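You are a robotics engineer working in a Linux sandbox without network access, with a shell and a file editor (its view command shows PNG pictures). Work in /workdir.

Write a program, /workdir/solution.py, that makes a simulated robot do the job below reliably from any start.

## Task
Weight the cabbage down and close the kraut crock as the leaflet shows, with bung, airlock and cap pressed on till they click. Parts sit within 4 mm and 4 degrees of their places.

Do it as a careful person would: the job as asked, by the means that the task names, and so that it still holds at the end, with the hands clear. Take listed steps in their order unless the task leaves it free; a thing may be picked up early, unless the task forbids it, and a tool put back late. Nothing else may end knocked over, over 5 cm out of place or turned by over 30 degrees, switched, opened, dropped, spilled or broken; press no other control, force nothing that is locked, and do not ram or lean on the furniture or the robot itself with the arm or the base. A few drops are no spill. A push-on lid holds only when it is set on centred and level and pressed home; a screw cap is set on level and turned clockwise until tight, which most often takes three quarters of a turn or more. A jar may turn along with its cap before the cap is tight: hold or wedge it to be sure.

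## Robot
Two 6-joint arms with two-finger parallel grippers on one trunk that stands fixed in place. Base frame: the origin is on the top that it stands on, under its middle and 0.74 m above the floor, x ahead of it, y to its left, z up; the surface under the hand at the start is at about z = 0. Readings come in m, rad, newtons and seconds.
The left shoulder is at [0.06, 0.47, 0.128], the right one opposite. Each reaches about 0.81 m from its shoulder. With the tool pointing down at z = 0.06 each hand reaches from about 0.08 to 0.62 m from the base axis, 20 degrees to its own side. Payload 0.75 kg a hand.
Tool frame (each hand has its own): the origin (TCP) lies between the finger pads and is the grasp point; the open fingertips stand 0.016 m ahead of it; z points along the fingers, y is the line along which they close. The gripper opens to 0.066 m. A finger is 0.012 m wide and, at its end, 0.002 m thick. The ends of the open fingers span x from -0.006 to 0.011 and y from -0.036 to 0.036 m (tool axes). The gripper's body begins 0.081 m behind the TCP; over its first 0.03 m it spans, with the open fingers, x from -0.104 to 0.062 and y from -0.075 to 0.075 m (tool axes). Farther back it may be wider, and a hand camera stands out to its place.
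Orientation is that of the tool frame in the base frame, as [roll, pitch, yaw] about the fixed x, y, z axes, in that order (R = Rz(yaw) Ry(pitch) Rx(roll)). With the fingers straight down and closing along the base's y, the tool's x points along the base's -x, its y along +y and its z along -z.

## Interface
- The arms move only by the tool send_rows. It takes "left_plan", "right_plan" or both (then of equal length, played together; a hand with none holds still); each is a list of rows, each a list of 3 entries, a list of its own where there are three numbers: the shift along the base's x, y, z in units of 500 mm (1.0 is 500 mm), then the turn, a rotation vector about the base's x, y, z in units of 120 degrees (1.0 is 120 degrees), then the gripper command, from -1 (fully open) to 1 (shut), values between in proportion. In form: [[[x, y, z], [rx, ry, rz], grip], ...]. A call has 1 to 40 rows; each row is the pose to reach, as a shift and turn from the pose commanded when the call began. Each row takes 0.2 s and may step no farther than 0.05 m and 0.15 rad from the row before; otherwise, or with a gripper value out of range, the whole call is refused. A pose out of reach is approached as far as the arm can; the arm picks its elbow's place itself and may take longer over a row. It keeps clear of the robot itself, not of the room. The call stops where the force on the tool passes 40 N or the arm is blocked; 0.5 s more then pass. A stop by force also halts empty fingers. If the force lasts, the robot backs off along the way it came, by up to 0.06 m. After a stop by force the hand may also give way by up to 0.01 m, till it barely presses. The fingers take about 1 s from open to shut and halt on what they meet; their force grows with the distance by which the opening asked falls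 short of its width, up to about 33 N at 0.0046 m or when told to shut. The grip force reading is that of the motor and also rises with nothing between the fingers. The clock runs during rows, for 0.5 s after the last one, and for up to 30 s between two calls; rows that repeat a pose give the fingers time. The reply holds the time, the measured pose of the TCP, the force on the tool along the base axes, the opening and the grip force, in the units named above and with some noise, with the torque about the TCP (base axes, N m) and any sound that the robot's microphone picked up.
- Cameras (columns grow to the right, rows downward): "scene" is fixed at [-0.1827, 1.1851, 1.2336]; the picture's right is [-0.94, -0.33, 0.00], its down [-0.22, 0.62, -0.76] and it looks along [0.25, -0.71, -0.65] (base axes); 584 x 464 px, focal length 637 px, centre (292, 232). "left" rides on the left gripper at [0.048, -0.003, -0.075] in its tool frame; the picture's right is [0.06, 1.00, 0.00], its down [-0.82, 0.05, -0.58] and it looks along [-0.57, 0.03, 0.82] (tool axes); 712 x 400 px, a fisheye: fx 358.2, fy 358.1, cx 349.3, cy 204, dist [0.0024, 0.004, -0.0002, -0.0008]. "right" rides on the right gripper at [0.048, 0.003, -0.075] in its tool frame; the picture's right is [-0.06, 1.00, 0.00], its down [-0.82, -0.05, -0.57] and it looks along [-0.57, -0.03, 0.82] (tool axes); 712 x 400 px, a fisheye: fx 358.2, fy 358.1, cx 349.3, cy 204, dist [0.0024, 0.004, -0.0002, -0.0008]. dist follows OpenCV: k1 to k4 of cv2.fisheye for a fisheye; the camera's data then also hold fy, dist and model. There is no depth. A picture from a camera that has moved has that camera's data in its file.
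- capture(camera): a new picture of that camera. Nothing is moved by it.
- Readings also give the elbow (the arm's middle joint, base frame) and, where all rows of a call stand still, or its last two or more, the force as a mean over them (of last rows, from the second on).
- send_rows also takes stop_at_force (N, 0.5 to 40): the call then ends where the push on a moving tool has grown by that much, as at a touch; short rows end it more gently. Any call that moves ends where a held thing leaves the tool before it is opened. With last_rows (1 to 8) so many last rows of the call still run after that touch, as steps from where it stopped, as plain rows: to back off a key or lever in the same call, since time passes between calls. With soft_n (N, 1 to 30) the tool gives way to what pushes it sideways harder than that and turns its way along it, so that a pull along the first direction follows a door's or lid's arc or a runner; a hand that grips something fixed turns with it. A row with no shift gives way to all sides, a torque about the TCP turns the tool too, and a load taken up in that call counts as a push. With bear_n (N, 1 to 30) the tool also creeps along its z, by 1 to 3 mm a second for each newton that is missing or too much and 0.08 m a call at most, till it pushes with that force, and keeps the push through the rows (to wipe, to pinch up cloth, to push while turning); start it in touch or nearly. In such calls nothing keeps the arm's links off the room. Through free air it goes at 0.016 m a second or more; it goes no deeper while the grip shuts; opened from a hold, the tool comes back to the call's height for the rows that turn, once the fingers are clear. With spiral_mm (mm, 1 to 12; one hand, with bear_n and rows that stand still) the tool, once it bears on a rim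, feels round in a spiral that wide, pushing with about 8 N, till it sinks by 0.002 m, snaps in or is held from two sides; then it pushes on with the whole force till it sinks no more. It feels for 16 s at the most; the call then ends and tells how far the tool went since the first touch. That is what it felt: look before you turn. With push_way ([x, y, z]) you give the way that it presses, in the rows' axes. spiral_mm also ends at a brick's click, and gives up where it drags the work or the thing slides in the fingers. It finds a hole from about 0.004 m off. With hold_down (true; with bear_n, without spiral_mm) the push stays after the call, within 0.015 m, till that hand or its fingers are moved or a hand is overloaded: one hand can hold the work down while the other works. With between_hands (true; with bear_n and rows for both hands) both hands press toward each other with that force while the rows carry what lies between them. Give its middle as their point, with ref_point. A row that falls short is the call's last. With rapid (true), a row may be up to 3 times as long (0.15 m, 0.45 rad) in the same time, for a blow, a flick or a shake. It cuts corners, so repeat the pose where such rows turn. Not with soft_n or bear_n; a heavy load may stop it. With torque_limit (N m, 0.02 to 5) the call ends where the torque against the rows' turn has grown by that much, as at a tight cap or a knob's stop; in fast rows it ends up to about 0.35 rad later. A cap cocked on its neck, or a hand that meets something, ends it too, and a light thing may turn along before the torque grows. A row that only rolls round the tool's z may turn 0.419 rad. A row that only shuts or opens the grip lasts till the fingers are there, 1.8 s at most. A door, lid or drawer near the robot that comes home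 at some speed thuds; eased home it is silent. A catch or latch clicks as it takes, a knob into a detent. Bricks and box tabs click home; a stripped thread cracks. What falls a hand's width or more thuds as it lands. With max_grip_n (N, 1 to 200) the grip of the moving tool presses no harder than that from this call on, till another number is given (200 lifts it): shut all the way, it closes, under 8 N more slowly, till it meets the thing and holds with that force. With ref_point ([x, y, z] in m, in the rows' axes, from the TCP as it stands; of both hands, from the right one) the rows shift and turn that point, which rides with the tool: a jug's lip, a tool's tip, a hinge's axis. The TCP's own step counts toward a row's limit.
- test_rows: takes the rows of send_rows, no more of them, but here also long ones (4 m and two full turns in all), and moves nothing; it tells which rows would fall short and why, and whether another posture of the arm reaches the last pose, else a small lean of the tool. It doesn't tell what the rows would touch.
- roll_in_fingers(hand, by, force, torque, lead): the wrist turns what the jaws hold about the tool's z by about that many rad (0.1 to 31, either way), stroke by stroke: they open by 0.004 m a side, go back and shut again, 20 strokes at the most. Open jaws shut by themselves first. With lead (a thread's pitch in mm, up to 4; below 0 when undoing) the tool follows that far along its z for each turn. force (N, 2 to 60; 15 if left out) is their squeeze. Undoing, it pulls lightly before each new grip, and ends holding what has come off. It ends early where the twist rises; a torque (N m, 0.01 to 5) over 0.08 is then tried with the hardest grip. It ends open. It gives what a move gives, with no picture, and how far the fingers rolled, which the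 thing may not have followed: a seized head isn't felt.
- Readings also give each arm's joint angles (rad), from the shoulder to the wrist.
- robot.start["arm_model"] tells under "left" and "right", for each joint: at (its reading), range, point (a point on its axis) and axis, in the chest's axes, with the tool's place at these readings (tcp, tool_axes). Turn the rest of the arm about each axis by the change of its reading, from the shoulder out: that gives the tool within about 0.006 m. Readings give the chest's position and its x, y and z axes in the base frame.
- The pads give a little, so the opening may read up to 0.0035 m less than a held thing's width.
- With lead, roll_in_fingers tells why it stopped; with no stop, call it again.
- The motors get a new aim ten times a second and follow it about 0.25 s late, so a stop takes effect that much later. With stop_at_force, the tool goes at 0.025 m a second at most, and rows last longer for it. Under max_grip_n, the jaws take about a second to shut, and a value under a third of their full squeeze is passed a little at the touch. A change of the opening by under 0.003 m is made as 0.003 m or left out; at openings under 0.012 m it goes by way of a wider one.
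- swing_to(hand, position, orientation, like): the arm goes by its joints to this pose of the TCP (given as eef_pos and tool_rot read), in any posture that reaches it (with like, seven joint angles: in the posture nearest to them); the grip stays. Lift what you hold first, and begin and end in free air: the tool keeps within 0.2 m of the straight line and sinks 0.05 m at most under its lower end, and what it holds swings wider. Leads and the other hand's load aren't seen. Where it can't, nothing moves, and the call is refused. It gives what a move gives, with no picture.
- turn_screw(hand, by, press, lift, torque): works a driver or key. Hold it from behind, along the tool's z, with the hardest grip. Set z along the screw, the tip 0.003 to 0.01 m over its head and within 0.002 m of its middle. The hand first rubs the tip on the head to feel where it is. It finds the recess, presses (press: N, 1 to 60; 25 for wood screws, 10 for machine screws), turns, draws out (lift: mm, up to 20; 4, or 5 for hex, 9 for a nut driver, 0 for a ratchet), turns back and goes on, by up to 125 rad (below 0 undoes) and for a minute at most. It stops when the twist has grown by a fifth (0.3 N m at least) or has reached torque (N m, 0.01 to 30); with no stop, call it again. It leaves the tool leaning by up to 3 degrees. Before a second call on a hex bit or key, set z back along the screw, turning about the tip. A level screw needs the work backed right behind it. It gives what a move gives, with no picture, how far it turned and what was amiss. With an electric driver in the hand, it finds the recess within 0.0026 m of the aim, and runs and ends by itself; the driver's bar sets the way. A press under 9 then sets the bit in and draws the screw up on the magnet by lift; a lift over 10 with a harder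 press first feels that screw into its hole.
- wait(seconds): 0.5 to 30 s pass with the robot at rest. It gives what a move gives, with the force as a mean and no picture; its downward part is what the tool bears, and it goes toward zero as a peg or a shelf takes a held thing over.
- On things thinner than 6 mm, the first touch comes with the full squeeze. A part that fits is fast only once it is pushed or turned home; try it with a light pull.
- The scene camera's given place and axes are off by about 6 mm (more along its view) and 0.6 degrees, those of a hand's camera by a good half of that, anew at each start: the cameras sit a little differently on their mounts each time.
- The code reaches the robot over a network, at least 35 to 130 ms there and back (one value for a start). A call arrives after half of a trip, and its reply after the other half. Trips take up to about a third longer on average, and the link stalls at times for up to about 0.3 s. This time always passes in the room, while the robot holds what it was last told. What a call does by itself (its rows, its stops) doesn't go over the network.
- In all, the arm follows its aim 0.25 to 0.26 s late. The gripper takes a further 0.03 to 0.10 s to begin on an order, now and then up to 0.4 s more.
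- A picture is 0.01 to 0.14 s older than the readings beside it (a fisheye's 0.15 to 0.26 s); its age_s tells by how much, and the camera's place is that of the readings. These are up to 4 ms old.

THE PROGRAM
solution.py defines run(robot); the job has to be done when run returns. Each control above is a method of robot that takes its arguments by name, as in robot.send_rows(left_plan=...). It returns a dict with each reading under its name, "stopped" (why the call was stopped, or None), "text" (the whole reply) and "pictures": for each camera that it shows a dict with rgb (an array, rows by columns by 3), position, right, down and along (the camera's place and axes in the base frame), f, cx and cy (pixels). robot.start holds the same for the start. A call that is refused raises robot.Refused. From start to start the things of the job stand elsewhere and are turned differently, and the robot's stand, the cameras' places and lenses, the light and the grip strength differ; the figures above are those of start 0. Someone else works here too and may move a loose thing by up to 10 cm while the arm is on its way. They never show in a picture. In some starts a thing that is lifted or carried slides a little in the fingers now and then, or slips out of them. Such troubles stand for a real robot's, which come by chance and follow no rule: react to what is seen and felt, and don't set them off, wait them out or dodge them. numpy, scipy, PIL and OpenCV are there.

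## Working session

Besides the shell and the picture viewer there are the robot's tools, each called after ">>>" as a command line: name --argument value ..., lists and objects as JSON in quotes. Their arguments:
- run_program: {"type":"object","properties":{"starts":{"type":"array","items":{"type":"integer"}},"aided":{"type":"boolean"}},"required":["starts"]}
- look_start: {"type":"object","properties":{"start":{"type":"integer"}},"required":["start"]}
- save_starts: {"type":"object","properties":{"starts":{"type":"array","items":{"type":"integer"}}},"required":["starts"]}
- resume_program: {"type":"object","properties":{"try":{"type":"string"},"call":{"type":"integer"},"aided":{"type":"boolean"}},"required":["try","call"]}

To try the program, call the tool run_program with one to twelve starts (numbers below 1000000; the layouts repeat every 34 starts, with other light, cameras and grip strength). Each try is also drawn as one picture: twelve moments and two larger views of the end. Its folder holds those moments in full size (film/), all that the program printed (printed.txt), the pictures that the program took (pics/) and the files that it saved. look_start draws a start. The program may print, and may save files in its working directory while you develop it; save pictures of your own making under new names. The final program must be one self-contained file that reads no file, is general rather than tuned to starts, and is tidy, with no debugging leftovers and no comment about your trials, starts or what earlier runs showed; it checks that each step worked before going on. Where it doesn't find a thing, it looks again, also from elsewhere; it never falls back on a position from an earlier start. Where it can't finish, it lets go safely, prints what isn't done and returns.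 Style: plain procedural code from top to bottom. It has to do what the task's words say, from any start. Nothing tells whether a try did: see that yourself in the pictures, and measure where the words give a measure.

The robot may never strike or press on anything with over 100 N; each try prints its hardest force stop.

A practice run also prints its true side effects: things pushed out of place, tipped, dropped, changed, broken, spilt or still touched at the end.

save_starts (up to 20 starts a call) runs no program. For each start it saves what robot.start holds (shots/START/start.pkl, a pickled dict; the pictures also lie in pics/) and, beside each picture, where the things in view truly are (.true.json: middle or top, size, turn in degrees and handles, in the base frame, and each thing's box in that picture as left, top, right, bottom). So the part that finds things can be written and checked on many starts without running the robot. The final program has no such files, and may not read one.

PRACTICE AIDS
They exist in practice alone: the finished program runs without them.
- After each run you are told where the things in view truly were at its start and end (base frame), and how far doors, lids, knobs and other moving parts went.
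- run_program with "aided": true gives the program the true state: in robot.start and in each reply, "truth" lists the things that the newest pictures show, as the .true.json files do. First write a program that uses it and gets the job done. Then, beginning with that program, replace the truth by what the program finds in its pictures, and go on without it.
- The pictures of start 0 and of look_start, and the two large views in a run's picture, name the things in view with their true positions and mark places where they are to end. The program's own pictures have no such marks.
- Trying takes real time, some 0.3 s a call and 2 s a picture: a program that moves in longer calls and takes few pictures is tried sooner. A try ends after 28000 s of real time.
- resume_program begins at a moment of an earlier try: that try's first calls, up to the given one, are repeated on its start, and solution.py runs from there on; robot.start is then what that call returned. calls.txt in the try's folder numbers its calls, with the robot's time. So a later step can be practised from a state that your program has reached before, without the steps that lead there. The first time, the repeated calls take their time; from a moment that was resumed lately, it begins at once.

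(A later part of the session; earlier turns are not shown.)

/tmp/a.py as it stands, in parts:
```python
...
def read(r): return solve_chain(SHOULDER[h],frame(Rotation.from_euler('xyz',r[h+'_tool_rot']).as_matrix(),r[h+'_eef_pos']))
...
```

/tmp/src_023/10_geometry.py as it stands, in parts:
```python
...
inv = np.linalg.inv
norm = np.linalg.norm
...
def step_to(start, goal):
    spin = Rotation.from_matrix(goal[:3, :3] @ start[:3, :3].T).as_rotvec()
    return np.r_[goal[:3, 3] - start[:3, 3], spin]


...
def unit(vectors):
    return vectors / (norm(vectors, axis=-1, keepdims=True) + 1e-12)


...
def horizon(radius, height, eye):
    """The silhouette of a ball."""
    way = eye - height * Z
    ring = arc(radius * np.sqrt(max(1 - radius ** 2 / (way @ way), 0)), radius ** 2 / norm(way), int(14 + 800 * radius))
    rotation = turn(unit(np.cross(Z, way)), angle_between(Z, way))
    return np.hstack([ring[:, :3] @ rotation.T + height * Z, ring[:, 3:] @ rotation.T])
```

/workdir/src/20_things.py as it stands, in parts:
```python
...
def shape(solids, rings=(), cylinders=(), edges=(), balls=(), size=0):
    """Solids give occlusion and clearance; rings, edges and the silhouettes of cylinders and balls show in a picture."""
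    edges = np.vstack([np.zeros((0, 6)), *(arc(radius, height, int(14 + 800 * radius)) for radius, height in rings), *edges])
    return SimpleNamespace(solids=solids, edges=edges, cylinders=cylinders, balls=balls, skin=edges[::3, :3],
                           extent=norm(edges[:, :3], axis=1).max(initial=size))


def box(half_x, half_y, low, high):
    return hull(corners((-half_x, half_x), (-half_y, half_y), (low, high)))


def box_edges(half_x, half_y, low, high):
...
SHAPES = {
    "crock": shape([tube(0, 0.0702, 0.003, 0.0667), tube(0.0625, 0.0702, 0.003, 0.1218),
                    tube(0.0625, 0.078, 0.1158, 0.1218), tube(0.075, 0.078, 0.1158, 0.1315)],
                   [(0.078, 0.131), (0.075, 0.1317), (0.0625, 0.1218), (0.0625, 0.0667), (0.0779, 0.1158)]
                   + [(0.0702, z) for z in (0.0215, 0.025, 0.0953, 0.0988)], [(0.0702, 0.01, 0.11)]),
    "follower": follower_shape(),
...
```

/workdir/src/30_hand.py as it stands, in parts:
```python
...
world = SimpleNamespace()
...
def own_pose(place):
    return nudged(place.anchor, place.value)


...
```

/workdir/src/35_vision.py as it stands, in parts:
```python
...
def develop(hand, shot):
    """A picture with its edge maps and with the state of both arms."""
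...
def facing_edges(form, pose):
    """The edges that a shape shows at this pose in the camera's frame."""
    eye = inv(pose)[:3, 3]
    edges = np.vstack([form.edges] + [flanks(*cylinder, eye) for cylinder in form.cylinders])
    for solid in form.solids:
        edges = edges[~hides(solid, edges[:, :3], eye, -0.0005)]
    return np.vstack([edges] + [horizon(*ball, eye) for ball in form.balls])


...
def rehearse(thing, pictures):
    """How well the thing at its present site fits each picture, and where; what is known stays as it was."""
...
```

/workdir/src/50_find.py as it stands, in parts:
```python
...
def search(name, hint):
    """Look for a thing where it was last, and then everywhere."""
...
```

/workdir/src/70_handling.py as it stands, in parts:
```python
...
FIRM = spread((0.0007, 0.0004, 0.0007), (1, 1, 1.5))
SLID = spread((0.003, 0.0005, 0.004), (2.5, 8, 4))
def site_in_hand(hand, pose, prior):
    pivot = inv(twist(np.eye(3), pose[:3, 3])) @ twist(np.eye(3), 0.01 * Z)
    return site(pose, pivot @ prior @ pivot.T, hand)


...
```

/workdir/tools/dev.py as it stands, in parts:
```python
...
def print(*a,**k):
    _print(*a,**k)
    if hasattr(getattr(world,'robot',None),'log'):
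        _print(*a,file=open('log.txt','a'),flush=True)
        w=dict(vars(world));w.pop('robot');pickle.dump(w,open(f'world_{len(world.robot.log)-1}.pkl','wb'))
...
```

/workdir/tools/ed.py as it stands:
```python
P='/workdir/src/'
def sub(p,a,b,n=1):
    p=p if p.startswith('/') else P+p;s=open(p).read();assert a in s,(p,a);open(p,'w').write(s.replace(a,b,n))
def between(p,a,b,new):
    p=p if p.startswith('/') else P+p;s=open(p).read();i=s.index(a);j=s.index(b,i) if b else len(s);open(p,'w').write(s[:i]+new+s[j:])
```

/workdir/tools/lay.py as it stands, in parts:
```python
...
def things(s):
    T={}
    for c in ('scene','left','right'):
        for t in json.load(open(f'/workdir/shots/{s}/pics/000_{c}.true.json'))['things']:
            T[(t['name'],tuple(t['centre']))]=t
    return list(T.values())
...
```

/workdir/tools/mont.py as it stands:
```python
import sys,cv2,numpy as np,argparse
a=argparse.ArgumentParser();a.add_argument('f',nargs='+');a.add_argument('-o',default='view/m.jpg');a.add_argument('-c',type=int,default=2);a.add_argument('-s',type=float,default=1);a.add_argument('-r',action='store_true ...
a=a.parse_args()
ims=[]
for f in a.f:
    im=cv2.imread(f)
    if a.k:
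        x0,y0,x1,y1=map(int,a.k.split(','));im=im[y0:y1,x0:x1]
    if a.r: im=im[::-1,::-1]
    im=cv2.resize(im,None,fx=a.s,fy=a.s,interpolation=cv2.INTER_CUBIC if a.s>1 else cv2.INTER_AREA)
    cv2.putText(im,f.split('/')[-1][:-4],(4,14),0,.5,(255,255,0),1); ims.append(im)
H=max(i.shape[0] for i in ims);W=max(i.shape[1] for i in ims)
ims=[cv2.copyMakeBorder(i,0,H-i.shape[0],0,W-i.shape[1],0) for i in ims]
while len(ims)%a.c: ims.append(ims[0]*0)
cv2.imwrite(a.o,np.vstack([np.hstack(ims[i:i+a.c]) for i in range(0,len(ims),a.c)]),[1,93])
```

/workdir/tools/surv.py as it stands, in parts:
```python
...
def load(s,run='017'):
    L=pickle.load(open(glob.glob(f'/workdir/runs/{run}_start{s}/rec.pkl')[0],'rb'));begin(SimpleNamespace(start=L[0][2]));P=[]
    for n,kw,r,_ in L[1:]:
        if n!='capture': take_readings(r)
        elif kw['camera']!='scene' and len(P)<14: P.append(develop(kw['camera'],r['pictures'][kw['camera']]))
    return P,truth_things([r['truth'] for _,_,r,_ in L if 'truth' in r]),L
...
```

```bash
cd /workdir && grep -A1 -h "gripped bung" -A2 runs/027_*/log.txt runs/024_*/log.txt | grep -v "^--" | cut -c1-150 | paste - - - | sed 's/  */ /g' | cut -c1-260; ls runs/027_start325/pics | grep -E "^2(6|7)" | grep png; python tools/mont.py runs/027_start325/pics/270_right.png runs/027_start321/pics/265_right.png runs/027_start321/pics/314_right.png runs/027_start325/pics/274_right.png -k 200,100,500,340 -s 1.7 -c 2
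```

```text
[247 666s] gripped bung 0.0257 27.8 [-1.5 0.1 -2.4 -4.4 2.8 -0.4]	[250 673s] gauge ['right'] [20. 20.] [0. 0. 0. 0. 0. 0.]	[250 673s] TRUTH bung [0.457, -0.071, 0.173] [0.159, 0.187] tilt 0 yaw -169.0 | est [456.2 -72.9 155.7] tilt 0.7
[274 753s] gripped bung 0.024 33.3 [-0. -0.1 -1.1 -1.7 1. -0.4]	[277 759s] gauge ['right'] [20. 20.] [0. 0. 0. 0. 0. 0.]	[277 759s] TRUTH bung [0.457, -0.108, 0.172] [0.158, 0.186] tilt 0 yaw 167.0 | est [ 457.7 -104. 157.2] tilt 0.5
[241 662s] gripped bung 0.0241 31.4 [-0.9 -1.1 -0.4 0.6 0. 2.8]	[244 670s] gauge ['right'] [20. 20.] [0. 0. 0. 0. 0. 0.]	[244 670s] TRUTH bung [0.473, -0.249, 0.171] [0.157, 0.185] tilt 0 yaw -160.0 | est [ 473.4 -249.7 157. ] tilt 0.2
[240 715s] gripped bung 0.0241 33.0 [-0.1 0.2 -1. -1.1 2.4 -0.8]	[243 721s] gauge ['left'] [20. 20.] [0. 0. 0. 0. 0. 0.]	[243 721s] TRUTH bung [0.412, 0.019, 0.163] [0.149, 0.177] tilt 1 yaw -124.0 | est [410.8 15.4 149.7] tilt 0.5
[260 751s] gripped bung 0.0231 33.6 [-0.5 -0.7 0.2 -2.3 1.5 -3.5]	[263 758s] gauge ['right'] [20. 33.3] [0. 0. 0. 0. 0. 0.]	[263 758s] TRUTH bung [0.328, -0.29, 0.172] [0.158, 0.186] tilt 1 yaw 25.0 | est [ 332.6 -290.2 157.5] tilt 0.2
[264 784s] gripped bung 0.0248 32.6 [ 1. -0.1 0.5 -1.5 -0.8 -6. ]	[267 791s] gauge ['right'] [20. 20.] [0. 0. 0. 0. 0. 0.]	[267 791s] TRUTH bung [0.463, -0.229, 0.17] [0.156, 0.185] tilt 0 yaw -162.0 | est [ 467.9 -229.1 155.5] tilt 0.4
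[250 737s] gripped bung 0.0254 32.6 [-0.1 0. 0.5 0.4 -6.3 3. ]	[253 743s] gauge ['right'] [20. 20.] [0. 0. 0. 0. 0. 0.]	[253 743s] TRUTH bung [0.27, -0.413, 0.169] [0.155, 0.183] tilt 1 yaw -109.0 | est [ 266.2 -411.7 154.9] tilt 0.9
[262 766s] gripped bung 0.0251 32.9 [ 0.4 0.3 -0.3 1.5 -2. -1.3]	[265 774s] gauge ['right'] [20. 38.4] [ -6.8 -0.8 -1.6 28. -249.7 19.5]	[265 774s] TRUTH bung [0.242, -0.121, 0.17] [0.155, 0.184] tilt 0 yaw -49.0 | est [ 245.9 -128.7 153.9] tilt 14.8
[311 902s] gripped bung 0.0247 32.8 [-1.1 -0.3 -0. -0.9 -1.1 1.1]	[314 910s] gauge ['right'] [20. 39.7] [ 1.9 -0.7 -0. 7.5 61.9 -25. ]	[314 910s] TRUTH bung [0.196, -0.369, 0.17] [0.156, 0.184] tilt 1 yaw 69.0 | est [ 197.6 -370.6 155.8] tilt 3.6
[268 776s] gripped bung 0.0255 29.8 [-0. 0.4 -0.1 6.1 0. 2.4]	[271 782s] gauge ['right'] [20. 20.] [0. 0. 0. 0. 0. 0.]	[271 782s] TRUTH bung [0.27, -0.178, 0.172] [0.157, 0.186] tilt 1 yaw 82.0 | est [ 271.3 -177.3 157.5] tilt 0.7
[240 719s] gripped bung 0.0243 33.0 [ 0.3 0.5 1.2 -0.5 -0.6 1. ]	[243 724s] gauge ['right'] [20. 20.] [0. 0. 0. 0. 0. 0.]	[243 724s] TRUTH bung [0.393, -0.31, 0.169] [0.154, 0.183] tilt 1 yaw 108.0 | est [ 390.8 -312.3 154.4] tilt 0.4
[274 823s] gripped bung 0.0235 28.6 [ 0.4 0.5 -0.1 1.6 -2.3 -3. ]	[277 830s] gauge ['right'] [20. 20.] [0. 0. 0. 0. 0. 0.]	[277 830s] TRUTH bung [0.406, -0.182, 0.168] [0.154, 0.182] tilt 0 yaw 176.0 | est [ 401.5 -184.7 154.4] tilt 0.2
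[267 756s] gripped bung 0.0234 32.9 [ 1. -1.2 0.7 -1. -8.2 -5. ]	[270 761s] gauge ['right'] [20. 41.6] [ -8.1 -0.1 6.2 -7.6 -126.6 -53.2]	[270 761s] TRUTH bung [0.406, -0.351, 0.17] [0.156, 0.184] tilt 0 yaw -90.0 | est [ 412. -346.1 148.6] tilt 6.5
[425 1158s] gripped bung 0.0238 33.2 [-0.8 0.1 -0.4 2.7 1.5 -1.8]	[428 1164s] gauge ['right'] [20. 35.8] [ -0.8 -0.6 3.2 13.5 40.5 -15.1]	[428 1164s] TRUTH bung [0.255, -0.253, 0.172] [0.152, 0.192] tilt 90 yaw 33.0 | est [ 247.8 -239.7 169.8] tilt 88.1
[286 880s] gripped bung 0.0257 31.8 [ 0.1 0.1 -0.7 -0.9 -1.9 0.2]	[289 886s] gauge ['right'] [20. 38.1] [ -2.9 1.2 3.4 -32.9 -15.6 21.7]	[289 886s] TRUTH bung [0.396, -0.485, 0.169] [0.155, 0.183] tilt 0 yaw -63.0 | est [ 391.5 -484.5 151.4] tilt 2.3
[342 937s] gripped bung 0.0239 32.9 [-0.7 -0.4 -0.4 -1.3 4. 3.3]	[345 943s] gauge ['left'] [20. 40.5] [0. 0. 0. 0. 0. 0.]	[345 943s] TRUTH bung [0.403, 0.04, 0.166] [0.152, 0.18] tilt 0 yaw 44.0 | est [399.3 41. 153.2] tilt 0.1
[328 941s] gripped bung 0.0246 33.2 [-0.7 -0.6 -0.3 3.6 0.4 0.9]	[331 947s] gauge ['right'] [20. 20.] [0. 0. 0. 0. 0. 0.]	[331 947s] TRUTH bung [0.305, -0.013, 0.167] [0.153, 0.182] tilt 1 yaw 40.0 | est [303. -10.4 152.9] tilt 0.1
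[243 696s] gripped bung 0.0231 32.8 [-0.8 -0.1 -1.1 0.3 1.5 2.2]	[246 701s] gauge ['right'] [20. 20.] [0. 0. 0. 0. 0. 0.]	[246 701s] TRUTH bung [0.451, -0.267, 0.169] [0.155, 0.183] tilt 0 yaw 1.0 | est [ 454.8 -266.7 155. ] tilt 0.7
[281 819s] gripped bung 0.023 33.2 [-0.6 -0.4 1. 9.5 1.2 1.7]	[284 825s] gauge ['right'] [20. 20.] [0. 0. 0. 0. 0. 0.]	[284 825s] TRUTH bung [0.25, -0.326, 0.17] [0.155, 0.184] tilt 1 yaw -140.0 | est [ 250.2 -323.2 155.4] tilt 0.7
[253 717s] gripped bung 0.0252 27.2 [ 0.2 0.9 -1. -0.1 2.6 1.7]	[256 722s] gauge ['left'] [20. 20.] [0. 0. 0. 0. 0. 0.]	[256 722s] TRUTH bung [0.449, 0.058, 0.17] [0.156, 0.184] tilt 0 yaw -79.0 | est [450.5 59.5 156.3] tilt 0.3
[279 841s] gripped bung 0.0252 33.5 [ 0. 0.7 -0.1 -1.6 -0.8 -0.4]	[282 847s] gauge ['right'] [20. 20.] [0. 0. 0. 0. 0. 0.]	[282 847s] TRUTH bung [0.404, -0.183, 0.169] [0.155, 0.183] tilt 0 yaw 175.0 | est [ 398.6 -186.9 154.5] tilt 0.7
[328 912s] gripped bung 0.0259 31.0 [ 0.4 0.7 -0.5 0.3 -4. -2.2]	[331 917s] gauge ['right'] [20. 20.] [0. 0. 0. 0. 0. 0.]	[331 917s] TRUTH bung [0.421, -0.179, 0.168] [0.154, 0.182] tilt 0 yaw 53.0 | est [ 416.6 -181.5 154.2] tilt 0.3
[246 696s] gripped bung 0.0241 31.0 [ 0.2 0.7 0.7 -2.5 -1.2 -1.2]	[249 701s] gauge ['right'] [20. 20.] [0. 0. 0. 0. 0. 0.]	[249 701s] TRUTH bung [0.374, -0.252, 0.169] [0.155, 0.183] tilt 0 yaw -99.0 | est [ 374.3 -253.3 155. ] tilt 0.4
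[246 711s] gripped bung 0.0256 29.1 [-0.8 -0.3 0.3 0.3 -0.2 1.3]	[249 716s] gauge ['right'] [20. 20.] [0. 0. 0. 0. 0. 0.]	[249 716s] TRUTH bung [0.339, -0.253, 0.17] [0.155, 0.184] tilt 0 yaw 137.0 | est [ 337.7 -254.9 155.5] tilt 0.1
[247 763s] gripped bung 0.0258 29.6 [-0.2 0.1 1.3 -0.6 2.4 1.9]	[251 782s] gauge ['right'] [33. 38.4] [ -0.4 -0.2 2.1 72.7 -37.4 -9. ]	[251 782s] TRUTH bung [0.255, -0.304, 0.047] [0.026, 0.067] tilt 90 yaw 61.0 | est [ 241.1 -298.6 46.3] tilt 87.7
[274 830s] gripped bung 0.0258 29.5 [ 0.5 -0. -0.6 1.8 0.2 1. ]	[277 835s] gauge ['right'] [20. 33.5] [-1.9 -0.1 5.3 1.1 51.5 8.7]	[277 835s] TRUTH bung [0.252, -0.303, 0.17] [0.15, 0.19] tilt 91 yaw 62.0 | est [ 232.7 -295.2 166. ] tilt 87.6
260_right.png
268_left.png
269_right.png
271_right.png
278_right.png[ WARN:0@0.017] global loadsave.cpp:275 findDecoder imread_('runs/027_start325/pics/270_right.png'): can't open/read file: check file path/integrity
Traceback (most recent call last):
  File "/workdir/tools/mont.py", line 8, in <module>
    x0,y0,x1,y1=map(int,a.k.split(','));im=im[y0:y1,x0:x1]
                                           ~~^^^^^^^^^^^^^
TypeError: 'NoneType' object is not subscriptable
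```

View /workdir/view/m.jpg

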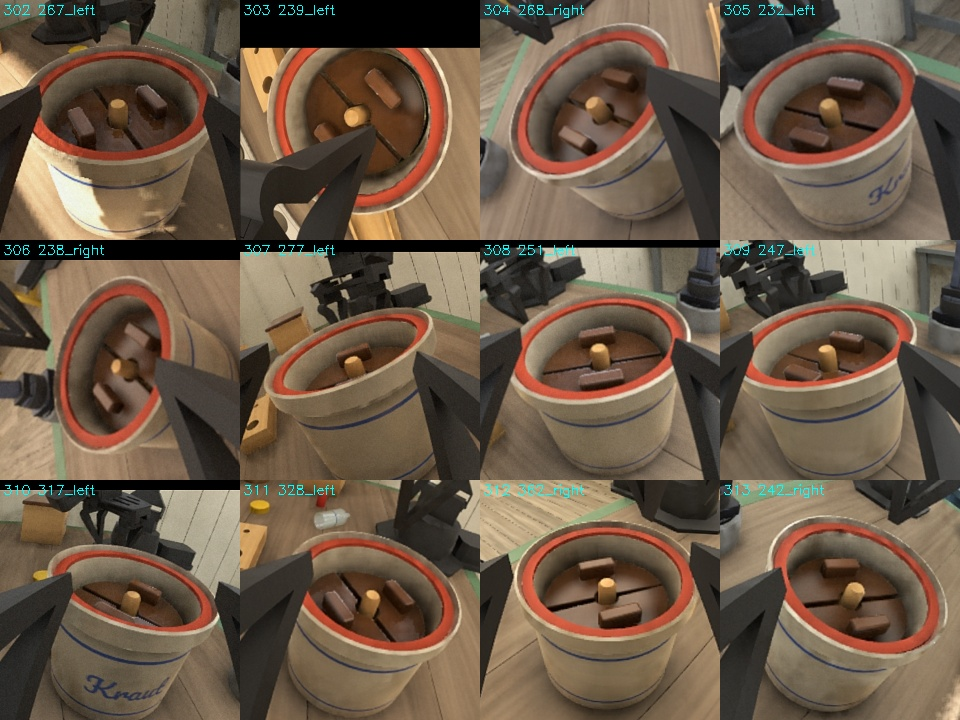

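```bash
cd /workdir && ls runs/027_start321/pics | grep -E "^(26|31)" | grep png | tr '\n' ' '; python tools/mont.py runs/027_start325/pics/269_right.png runs/027_start325/pics/268_left.png runs/027_start325/pics/271_right.png runs/027_start325/pics/278_right.png -s 0.7 -c 2; python - <<'EOF'
import pickle
L=pickle.load(open('/workdir/runs/027_start325/rec.pkl','rb'))
print([(i,l[0],l[1].get('camera')) for i,l in enumerate(L) if 262<i<280 and l[0]=='capture'])
EOF
```

```text
261_left.png 262_right.png 264_right.png 319_left.png [(264, 'capture', 'right'), (270, 'capture', 'right'), (273, 'capture', 'left'), (274, 'capture', 'right')]
```

```bash
cd /workdir && cat tools/again.py; cat tools/lib.py
```

```text
# replay a recorded run with its own solution.py; saves the world at the end / at a call:  python tools/again.py 020_start165 [call]
import sys,pickle,os
d='/workdir/runs/'+sys.argv[1];stop=int(sys.argv[2]) if len(sys.argv)>2 else 10**9
os.makedirs('/tmp/again',exist_ok=True);os.chdir('/tmp/again')
exec(open(d+'/solution.py').read())
L=pickle.load(open(d+'/rec.pkl','rb'))
class End(BaseException): pass
class Replay:
    class Refused(Exception): pass
    def __init__(s): s.i=1;s.start=L[0][2]
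    def __getattr__(s,n):
        if n=='log': raise AttributeError(n)
        def f(**kw):
            if s.i>=min(len(L),stop+1): raise End
            name,kw0,r,_=L[s.i];assert name==n,(s.i,name,n);s.i+=1;return r
        return f
compare=lambda *a:None
try: _run(Replay())
except End: pass
w=dict(vars(world));w.pop('robot');pickle.dump(w,open(d+'/world_end.pkl','wb'))
import glob
for _f in sorted(glob.glob('/workdir/src/*.py'))+['/workdir/tools/dev.py','/workdir/tools/models.py']: exec(compile(open(_f).read(),_f,'exec'))
np.set_printoptions(suppress=True,linewidth=170,precision=2)
```

```bash
cd /workdir && cat > tools/recpic.py <<'EOF'
"""recpic.py RUN:call ... [crop x0,y0,x1,y1 scale cols via env K,S,C] -> view/m.jpg"""
import sys,pickle,cv2,numpy as np,os
K=[int(v) for v in os.environ.get('K','0,0,712,400').split(',')];S=float(os.environ.get('S',1));C=int(os.environ.get('C',2));cache={};T=[]
for a in sys.argv[1:]:
    r,i=a.split(':')
    if r not in cache: cache={r:pickle.load(open(f'/workdir/runs/{r}/rec.pkl','rb'))}
    n,kw,rep,_=cache[r][int(i)];im=rep['pictures'][kw['camera']]['rgb'][K[1]:K[3],K[0]:K[2],::-1]
    im=cv2.resize(np.ascontiguousarray(im),None,fx=S,fy=S,interpolation=cv2.INTER_CUBIC if S>1 else cv2.INTER_AREA);cv2.putText(im,a+' '+kw['camera'],(3,14),0,.45,(255,255,0),1);T.append(im)
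while len(T)%C: T.append(T[0]*0)
cv2.imwrite('/workdir/view/m.jpg',np.vstack([np.hstack(T[i:i+C]) for i in range(0,len(T),C)]))
EOF
K=180,60,520,320 S=1.4 python tools/recpic.py 027_start325:270 027_start325:274 027_start325:273 027_start321:265
```

```text
(no output)
```

View /workdir/view/m.jpg

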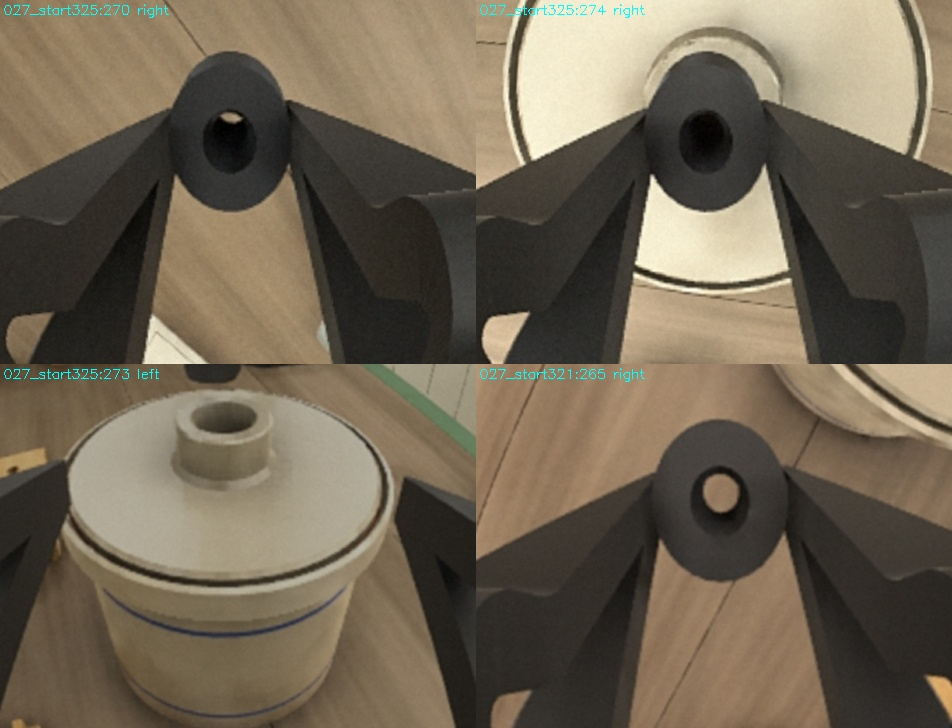

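```bash
cd /workdir && python - <<'EOF'
import pickle,glob,re,numpy as np,collections
L=pickle.load(open('/workdir/runs/027_start325/rec.pkl','rb'))
print([(i,l[2].get('right_width')) for i,l in enumerate(L) if 265<i<284 and l[0]!='capture'])
W=collections.defaultdict(list);G=collections.defaultdict(list)
for f in glob.glob('runs/02[47]_*/log.txt'):
    t=open(f).read().split('\n');name=None
    for i,l in enumerate(t):
        m=re.search(r'gripped (\D+?)(?: [12])? (0\.\d+) ([\d.]+)',l)
        if m: name=m[1];W[name].append(float(m[2]))
        m=re.search(r"gauge \[(.*?)\] \[(.*?)\] \[(.*?)\]",l)
        if m and 'TRUTH' in t[i+1]:
            q=[float(x) for x in m[2].split()];tt=re.search(r'tilt (\d+) .*tilt ([\d.]+)',t[i+1])
            G[name,m[1].count("'")//2].append((q[0],q[1],q[1]>q[0]+5,abs(int(tt[1])-float(tt[2]))))
for k,v in W.items(): print(k,np.percentile(v,[0,50,100]))
for k in sorted(G):
    v=np.array(G[k]);print(k,len(v),'firm q',np.percentile(v[:,0],[10,50]).round(),'slid chosen',int(v[:,2].sum()),'tilt err',np.percentile(v[:,3],[50,90,100]).round(1))
EOF
```

```text
[(266, 0.0416), (267, 0.0234), (268, 0.0234), (269, 0.0234), (271, 0.0234), (272, 0.0234), (275, 0.0234), (276, 0.0234), (277, 0.0234), (278, 0.0234), (279, 0.0276), (280, 0.0297), (281, 0.0297), (282, 0.0297), (283, 0.0297)]
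follower [0.0144 0.0148 0.015 ]
weight [0.0124  0.01255 0.0126 ]
gasket [0.0068  0.00775 0.0082 ]
lid [0.0404 0.0413 0.0417]
bung [0.023   0.02465 0.0259 ]
airlock [0.0329 0.0338 0.034 ]
float [0.0204 0.0207 0.0211]
cap [0.0405 0.0416 0.042 ]
('airlock', 1) 23 firm q [54. 62.] slid chosen 0 tilt err [0.2 0.6 0.7]
('airlock', 2) 23 firm q [42. 56.] slid chosen 0 tilt err [0.3 0.6 0.7]
('bung', 1) 30 firm q [20. 20.] slid chosen 9 tilt err [ 0.7 14.8 43.8]
('bung', 2) 33 firm q [20. 48.] slid chosen 5 tilt err [ 0.6 39.9 48.9]
('cap', 1) 23 firm q [65. 74.] slid chosen 2 tilt err [0.5 1.6 4. ]
('cap', 2) 23 firm q [71. 76.] slid chosen 0 tilt err [0.3 0.8 1.1]
('float', 1) 23 firm q [39. 68.] slid chosen 9 tilt err [0.9 2.1 2.4]
('float', 2) 23 firm q [56. 72.] slid chosen 4 tilt err [0.8 1.7 2.3]
('follower', 1) 24 firm q [46. 53.] slid chosen 0 tilt err [0.5 0.8 0.9]
('follower', 2) 24 firm q [61. 64.] slid chosen 1 tilt err [0.6 0.8 0.9]
('gasket', 1) 24 firm q [20. 77.] slid chosen 0 tilt err [  0.3   0.6 179.7]
('gasket', 2) 23 firm q [53. 80.] slid chosen 0 tilt err [  0.3   0.4 179.7]
('lid', 1) 23 firm q [44. 50.] slid chosen 3 tilt err [0.2 0.6 1.2]
('lid', 2) 23 firm q [59. 63.] slid chosen 0 tilt err [0.3 0.7 0.7]
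('weight', 1) 52 firm q [50. 60.] slid chosen 4 tilt err [0.7 1.8 3.2]
('weight', 2) 50 firm q [48. 54.] slid chosen 0 tilt err [0.6 1.  1.6]
```

```bash
cd /workdir && export OMP_NUM_THREADS=1 OPENBLAS_NUM_THREADS=1
time (printf '%s\n' "027_start325 269" "027_start321 264" "027_start318 262" "027_start314 249" "027_start319 266" "027_start317 242" | xargs -P 2 -L 1 python tools/again.py >/dev/null 2>&1); ls -la runs/027_*/world_end.pkl
```

```text
-rw-r--r-- 1 agent agent 4671441 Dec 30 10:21 runs/027_start314/world_end.pkl
-rw-r--r-- 1 agent agent 4650303 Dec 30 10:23 runs/027_start317/world_end.pkl
-rw-r--r-- 1 agent agent 4788320 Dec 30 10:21 runs/027_start318/world_end.pkl
-rw-r--r-- 1 agent agent 5140058 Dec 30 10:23 runs/027_start319/world_end.pkl
-rw-r--r-- 1 agent agent 4918644 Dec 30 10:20 runs/027_start321/world_end.pkl
-rw-r--r-- 1 agent agent 5252168 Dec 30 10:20 runs/027_start325/world_end.pkl
real	3m38.946s
user	6m57.882s
sys	0m3.264s
```

```bash
cd /workdir && export OMP_NUM_THREADS=1 OPENBLAS_NUM_THREADS=1 && python - <<'EOF'
exec(open('tools/ed.py').read())
sub('20_things.py','''skin=edges[::3, :3],
                           extent=norm(edges[:, :3], axis=1).max(initial=size))
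''','''skin=edges[::3, :3],
                           extent=norm(edges[:, :3], axis=1).max(initial=size), squash=np.eye(3))


def squashed(form, way, share):
    """The shape pressed to a share of its width along this way."""
    return SimpleNamespace(**{**vars(form), "squash": np.eye(3) - (1 - share) * np.outer(way, way)})
''')
sub('35_vision.py','''    eye = inv(pose)[:3, 3]
    edges = np.vstack([form.edges]''','''    eye = inv(form.squash) @ inv(pose)[:3, 3]
    edges = np.vstack([form.edges]''')
sub('35_vision.py','''    return np.vstack([edges] + [horizon(*ball, eye) for ball in form.balls])
''','''    edges = np.vstack([edges] + [horizon(*ball, eye) for ball in form.balls])
    return (edges.reshape(-1, 3) @ form.squash).reshape(-1, 6)
''')
EOF
cat > /tmp/sq.py <<'EOF'
exec(open('/workdir/tools/lib.py').read())
import pickle
for r,c in [(325,270),(321,265),(318,263),(314,250),(319,267),(317,243)]:
    d=f'/workdir/runs/027_start{r}';w=pickle.load(open(d+'/world_end.pkl','rb'));vars(world).update(w);world.robot=None
    for t in world.things.values(): t.shape=SHAPES[t.kind]
    L=pickle.load(open(d+'/rec.pkl','rb'));hand=L[c][1]['camera'];p=develop(hand,L[c][2]['pictures'][hand]);del L
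    t=world.arms[hand].load;held=own_pose(t.site);way=held[1,:3];wd=world.arms[hand].width;print(r,wd)
    for add,bulge in [(0,0),(.001,0),(.002,0),(.003,0),(.001,.3),(.002,.3),(.002,.6)]:
        s=(wd+add)/.032;t.shape=squashed(SHAPES['bung'],way,s);o=unit(np.cross(way,Z));t.shape.squash=t.shape.squash+bulge*(1-s)*np.outer(o,o);out=[]
        for P in FIRM,SLID:
            t.site=site_in_hand(hand,held,P);q,pose=rehearse(t,[p]);out.append((q.round(2),(step_to(held,pose)*1e3).round()))
        print('  ',add,bulge,*out[0],*out[1])
EOF
python /tmp/sq.py
```

```text
325 0.0234
   0 0 [0.54] [ -0.  -0.  -1.  -9.   6. -17.] [0.53] [  1.   1.  -2. -35.  28. -20.]
   0.001 0 [0.61] [ -0.   0.  -1. -10.  -8.  16.] [0.64] [ -0.   0.  -2. -12. -21.  20.]
   0.002 0 [0.7] [ -1.   0.  -0.  -9. -12.  18.] [0.71] [ -1.   0.  -1. -12. -17.  31.]
   0.003 0 [0.58] [ -1.   0.  -0. -12.  -2.  14.] [0.6] [ -1.   1.   0. -26.   1.  28.]
   0.001 0.3 [0.41] [ -1.   0.   0. -12.  -8.   7.] [0.48] [ -2.   0.   3. -34.  37. -21.]
   0.002 0.3 [0.53] [ -2.   0.   1. -11. -17.  10.] [0.57] [ -3.   0.   3. -13. -14.  19.]
   0.002 0.6 [0.35] [ -2.   0.  -1.  -5. -13.  -1.] [0.51] [  -5.   -1.    0.    9. -167.   63.]
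321 0.0251
   0 0 [0.45] [ 0.  0. -1.  1. -1.  3.] [0.47] [ 3. -1. -2. 24. 56.  8.]
   0.001 0 [0.65] [ 0. -0. -1.  1. -3.  3.] [0.7] [  2.   1.  -1. -24.  71.   1.]
   0.002 0 [0.64] [-0.  0. -0. -2. -5.  1.] [0.7] [ -1.   0.  -1. -11. -54.  -2.]
   0.003 0 [0.53] [-0.  0.  0. -1. -4.  2.] [0.57] [ -2.   0.   0. -11. -52.   1.]
   0.001 0.3 [0.37] [-0. -0.  1.  1.  8.  1.] [0.44] [ 2. -0.  2.  7. 90.  2.]
   0.002 0.3 [0.55] [-1. -0.  1.  0.  3.  2.] [0.61] [ -2.  -0.   2.   2. -17.   2.]
   0.002 0.6 [0.2] [0. 0. 0. 0. 0. 0.] [0.43] [-1. -0.  5. 10. 46.  0.]
318 0.0231
   0 0 [0.44] [ -1.  -0.  -1. -11.  -2. -13.] [0.45] [-0. -1. -2. 50. 25. 51.]
   0.001 0 [0.55] [ -1.  -0.  -1.   1. -11.  -9.] [0.61] [ -1.   0.  -2.  -7. -23. -27.]
   0.002 0 [0.69] [ -1.   0.  -1.  -6. -15. -12.] [0.71] [ -1.   0.  -1. -12. -20. -15.]
   0.003 0 [0.64] [ -1.   0.  -1.  -5. -14.  -7.] [0.66] [ -2.   0.  -1. -12. -25.  -7.]
   0.001 0.3 [0.34] [ -1.   0.  -0. -13.  13. -16.] [0.46] [  -4.    0.   -3.  -15. -170.   17.]
   0.002 0.3 [0.46] [ -2.  -0.   1.  -0. -11. -14.] [0.52] [-3. -0.  2. -0. -9. -6.]
   0.002 0.6 [0.33] [ -1.   1.   0. -25. -16.  24.] [0.5] [  -6.   -0.    1.   17. -161.   18.]
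314 0.0257
   0 0 [0.39] [-1. -0. -2.  3. -6.  4.] [0.45] [-0.  0. -5. -4.  3. -5.]
   0.001 0 [0.51] [-2. -0. -2. -1. -8. -1.] [0.52] [-1. -0. -3. -1. -7. -1.]
   0.002 0 [0.48] [ -2.  -0.  -2.   0. -11.  -4.] [0.49] [ -2.  -0.  -3.   0. -13.  -5.]
   0.003 0 [0.41] [ -2.  -0.  -1.  -2. -11.  -3.] [0.41] [ -3.  -0.  -2.  -4. -19. -11.]
   0.001 0.3 [0.45] [-2. -0. -1. -1.  9. -4.] [0.46] [-2. -0. -2. -1. 15. -9.]
   0.002 0.3 [0.52] [-2. -0. -1.  2. -0.  1.] [0.52] [-3. -0. -1.  1.  1.  2.]
   0.002 0.6 [0.48] [-2. -0. -0.  3. 18. -2.] [0.49] [-3. -0.  1.  5. 18. -2.]
319 0.0248
   0 0 [0.38] [-0.  0. -1.  3. 13. 19.] [0.44] [  6.   1.  -6. -24. 144.  54.]
   0.001 0 [0.46] [  0.   0.  -1. -14.  15. -12.] [0.53] [ 1. -1. -2. 33. 34. 57.]
   0.002 0 [0.56] [-0.  0. -1. -5.  3.  0.] [0.57] [ 0. -0. -1. 19. 27. 40.]
   0.003 0 [0.55] [-0. -0. -0.  5.  6.  6.] [0.55] [-0. -0. -1. 10. 11. 15.]
   0.001 0.3 [0.2] [0. 0. 0. 0. 0. 0.] [0.4] [-1. -1.  2. 36. 44. 56.]
   0.002 0.3 [0.43] [-1.  0.  0. -8. -6. -1.] [0.52] [-1. -1.  2. 36. 43. 57.]
   0.002 0.6 [0.2] [0. 0. 0. 0. 0. 0.] [0.42] [-2. -1.  5. 39. 54. 61.]
317 0.0238
   0 0 [0.4] [ 0.  0. -0.  3.  2.  4.] [0.47] [ 3. -1. -2. 39. 90. 48.]
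   0.001 0 [0.52] [ 0.  0. -0. -3.  0. 13.] [0.57] [  3.  -0.  -0.  13. 117.  30.]
   0.002 0 [0.73] [-0. -0.  0. -4. -3. 21.] [0.75] [ -1.   0.  -0. -15. -42.  31.]
   0.003 0 [0.67] [-0.  0.  0.  1. -4.  7.] [0.69] [ -1.  -0.   1.   2. -32.  24.]
   0.001 0.3 [0.2] [0. 0. 0. 0. 0. 0.] [0.34] [ 1. -0.  3. 27. 87. 13.]
   0.002 0.3 [0.37] [-1.  0.  1.  1. -4. -3.] [0.48] [ 0.  0.  4. -6. 60. 22.]
   0.002 0.6 [0.2] [0. 0. 0. 0. 0. 0.] [0.43] [  4.   1.   5. -14. 228.   3.]
```

```bash
cd /workdir && export OMP_NUM_THREADS=1 OPENBLAS_NUM_THREADS=1 && cat tools/hist.py | head -30; for s in 317 318 322 325; do echo "-- $s"; awk '/== lid/{f=1} /== bung/{f=0} f' runs/027_start$s/log.txt | grep -E "aligned|lower|seated|TRUTH|gauge" | tail -14 | cut -c1-150 | sed 's/  */ /g' | awk 'NR<=3 || NR>9'; done; python - <<'EOF'
import glob,re,numpy as np,collections
D=collections.defaultdict(list)
for f in glob.glob('/workdir/runs/02[47]_*/log.txt'):
    name=None;cur=[]
    for l in open(f):
        m=re.search(r'gripped (\D+?)(?: [12])? 0\.',l)
        if m: name=m[1]
        if 'aligned' in l: cur=[]
        m=re.search(r'lower (\d+) \[(.*?)\] \[(.*?)\] \S+ (\d)',l)
        if m:
            e=[float(x) for x in m[2].split()];cur.append(np.hypot(e[0],e[1]))
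            if m[4]=='1': D[name].append((max(cur[-6:]),int(m[1]),e[2]))
for k,v in D.items(): print(k,len(v),np.percentile(v,[0,50,90,100],axis=0).T.round(1).tolist())
EOF
```

```text
# python tools/hist.py RUN name : changes of a part's true pose
import sys,pickle,numpy as np
L=pickle.load(open(f'/workdir/runs/{sys.argv[1]}/rec.pkl','rb'));seen=[]
for i,(n,kw,r,_) in enumerate(L):
    if n in('capture','start'):
        for t in r.get('truth',[]):
            if any(a in t['name'] for a in sys.argv[2:]):
                k=(t['name'],tuple(t['centre']),t['tilt'])
                if k not in seen: seen.append(k);print(i,t['name'],t['centre'],t['tilt'],t['yaw'])
-- 317
[213 648s] gauge ['right'] [52.5 52.6] [-0.9 -0.2 -1.2 -3.3 -2.4 -5.5]
[213 648s] TRUTH lid [0.175, -0.204, 0.167] [0.148, 0.187] tilt 1 yaw 176.0 | est [ 172.4 -204.7 149.5] tilt 1.2
[218 664s] gauge ['left', 'right'] [63.8 64.1] [ 0.3 0.2 -0.3 6.6 -6.2 2.6]
-- 318
[234 707s] gauge ['right'] [54.8 55.4] [ 0.1 0.1 -0.3 -2.6 -8. 0.3]
[234 707s] TRUTH lid [0.147, -0.302, 0.167] [0.148, 0.187] tilt 1 yaw 30.0 | est [ 152. -301.7 149. ] tilt 0.6
[239 722s] gauge ['left', 'right'] [64.8 65.2] [ 0.2 -0.1 1.3 3.9 11.1 2.9]
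-- 322
[242 725s] gauge ['right'] [60.3 59.7] [ 0. 0.3 -0.6 -1.4 -3.8 5.1]
[242 725s] TRUTH lid [0.032, -0.244, 0.165] [0.145, 0.185] tilt 1 yaw 51.0 | est [ 33.4 -246.2 147.8] tilt 1.2
[247 741s] gauge ['left', 'right'] [65.5 66. ] [ 0.3 0. 0.4 -1.3 6. 1. ]
[259 760s] TRUTH lid [0.203, -0.011, 0.138] [0.119, 0.156] tilt 0 yaw -72.0 | est [203.2 -10.9 119.7] tilt 0.2
-- 325
[241 711s] gauge ['right'] [54. 54.1] [-0.6 0.1 -0.5 1.2 1.9 2.4]
[241 711s] TRUTH lid [0.08, -0.27, 0.166] [0.146, 0.186] tilt 1 yaw -175.0 | est [ 81. -270.5 148.4] tilt 1.1
[246 723s] gauge ['left', 'right'] [63.2 63.4] [ 0.4 -0. -0.1 -5.9 -10.9 -3.1]
bung 23 [[0.3, 0.9, 1.2, 1.8], [15.0, 21.0, 27.0, 30.0], [-1.6, 0.2, 0.6, 1.7]]
airlock 23 [[0.5, 0.9, 1.3, 1.4], [15.0, 24.0, 27.0, 30.0], [-0.8, -0.1, 0.3, 0.8]]
cap 23 [[0.3, 0.6, 0.8, 1.0], [9.0, 18.0, 26.8, 27.0], [-0.3, -0.1, 0.4, 0.5]]
```

```bash
cd /workdir && export OMP_NUM_THREADS=1 OPENBLAS_NUM_THREADS=1; for s in 317 318 322 325; do echo "-- $s"; python tools/hist.py 027_start$s "crock" | grep -E "kraut| 0.13[78]\]" | tr '\n' ';'; echo; awk '/== lid/{f=1} /== bung/{f=0} f' runs/027_start$s/log.txt | grep -E "aligned|lower|seated" | tail -5 | cut -c1-130 | sed 's/  */ /g'; grep "seated? bung" runs/027_start$s/log.txt; done
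```

```text
-- 317
0 kraut crock [0.271, -0.009, 0.066] 0 -93.0;226 crock lid [0.27, -0.011, 0.138] 0 178.0;272 crock lid [0.271, -0.011, 0.138] 0 178.0;
[220 668s] aligned [-0. -0.3 9.2 -3.1 -1.8 1.9]
[221 670s] lower 0 [-0.8 -1.5 0.6 -5.5 -0.6 -2.7] [ 8.3 20.8 -1.2] 0.0406 0
[227 682s] seated? lid 2 [ 0.1 -2.2 0.3] 0.4933
[273 789s] seated? bung 2 [ 0.  -0.1  0.1] 0.0771
-- 318
0 kraut crock [0.248, -0.002, 0.066] 0 -92.0;250 crock lid [0.247, -0.004, 0.138] 0 -99.0;
[244 727s] aligned [-0.1 0.2 8.6 -1.9 1.6 0.6]
[245 728s] lower 0 [-0.8 -1.3 0.6 -6.6 -2.7 2.6] [ 8.7 17.2 -2.2] 0.0413 0
[251 735s] seated? lid 2 [-1.1 -1.4 -0. ] 0.1684
[292 831s] seated? bung 2 [-0.2 -0.   0.3] 0.1644
-- 322
0 kraut crock [0.203, -0.012, 0.066] 0 -85.0;258 crock lid [0.203, -0.011, 0.138] 0 -72.0;424 crock lid [0.203, -0.01, 0.138] 0 -72.0;
[250 745s] aligned [-0.1 0.8 11.3 -0.7 -2.1 -1.6]
[251 746s] lower 0 [-0. -0.2 7. 1. 2.6 0. ] [ 3.9 10.6 -2.7] 0.0408 0
[252 748s] lower 0 [ 0.2 -0.1 1.1 -4.9 3.6 -1.5] [-0.3 -0.7 -0.5] 0.0408 0
[253 750s] lower 0 [ 0.1 0.2 0.2 -2.8 2.7 -2.6] [ 5.1 12.1 -0.8] 0.0408 0
[259 760s] seated? lid 2 [ 0.4 0.4 -0. ] 0.1636
[299 843s] seated? bung 2 [0.2 0.2 0.3] 0.0339
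-- 325
0 kraut crock [0.28, 0.0, 0.066] 0 -90.0;258 crock lid [0.28, 0.0, 0.138] 0 -102.0;304 crock lid [0.28, 0.001, 0.138] 0 -102.0;333 crock lid [0.281, 0.001, 0.138] 0 -102.0;367 crock lid [0.282, 0.002, 0.138] 0 -102.0;
[251 728s] aligned [-0.5 -0.3 9.1 -4.1 3.9 -2.4]
[252 730s] lower 0 [-0.2 0.2 3.6 -2.7 2.2 0.1] [ 7.9 17.3 -1.6] 0.0416 0
[253 732s] lower 0 [-0.5 -0.2 0.5 -0.6 1.7 0.6] [ 7.8 17.8 1.1] 0.0416 0
[259 741s] seated? lid 2 [-0.3 0. 0.1] 0.4492
[455 1230s] seated? bung 2 [0.1 0.2 0.3] 0.1773
```

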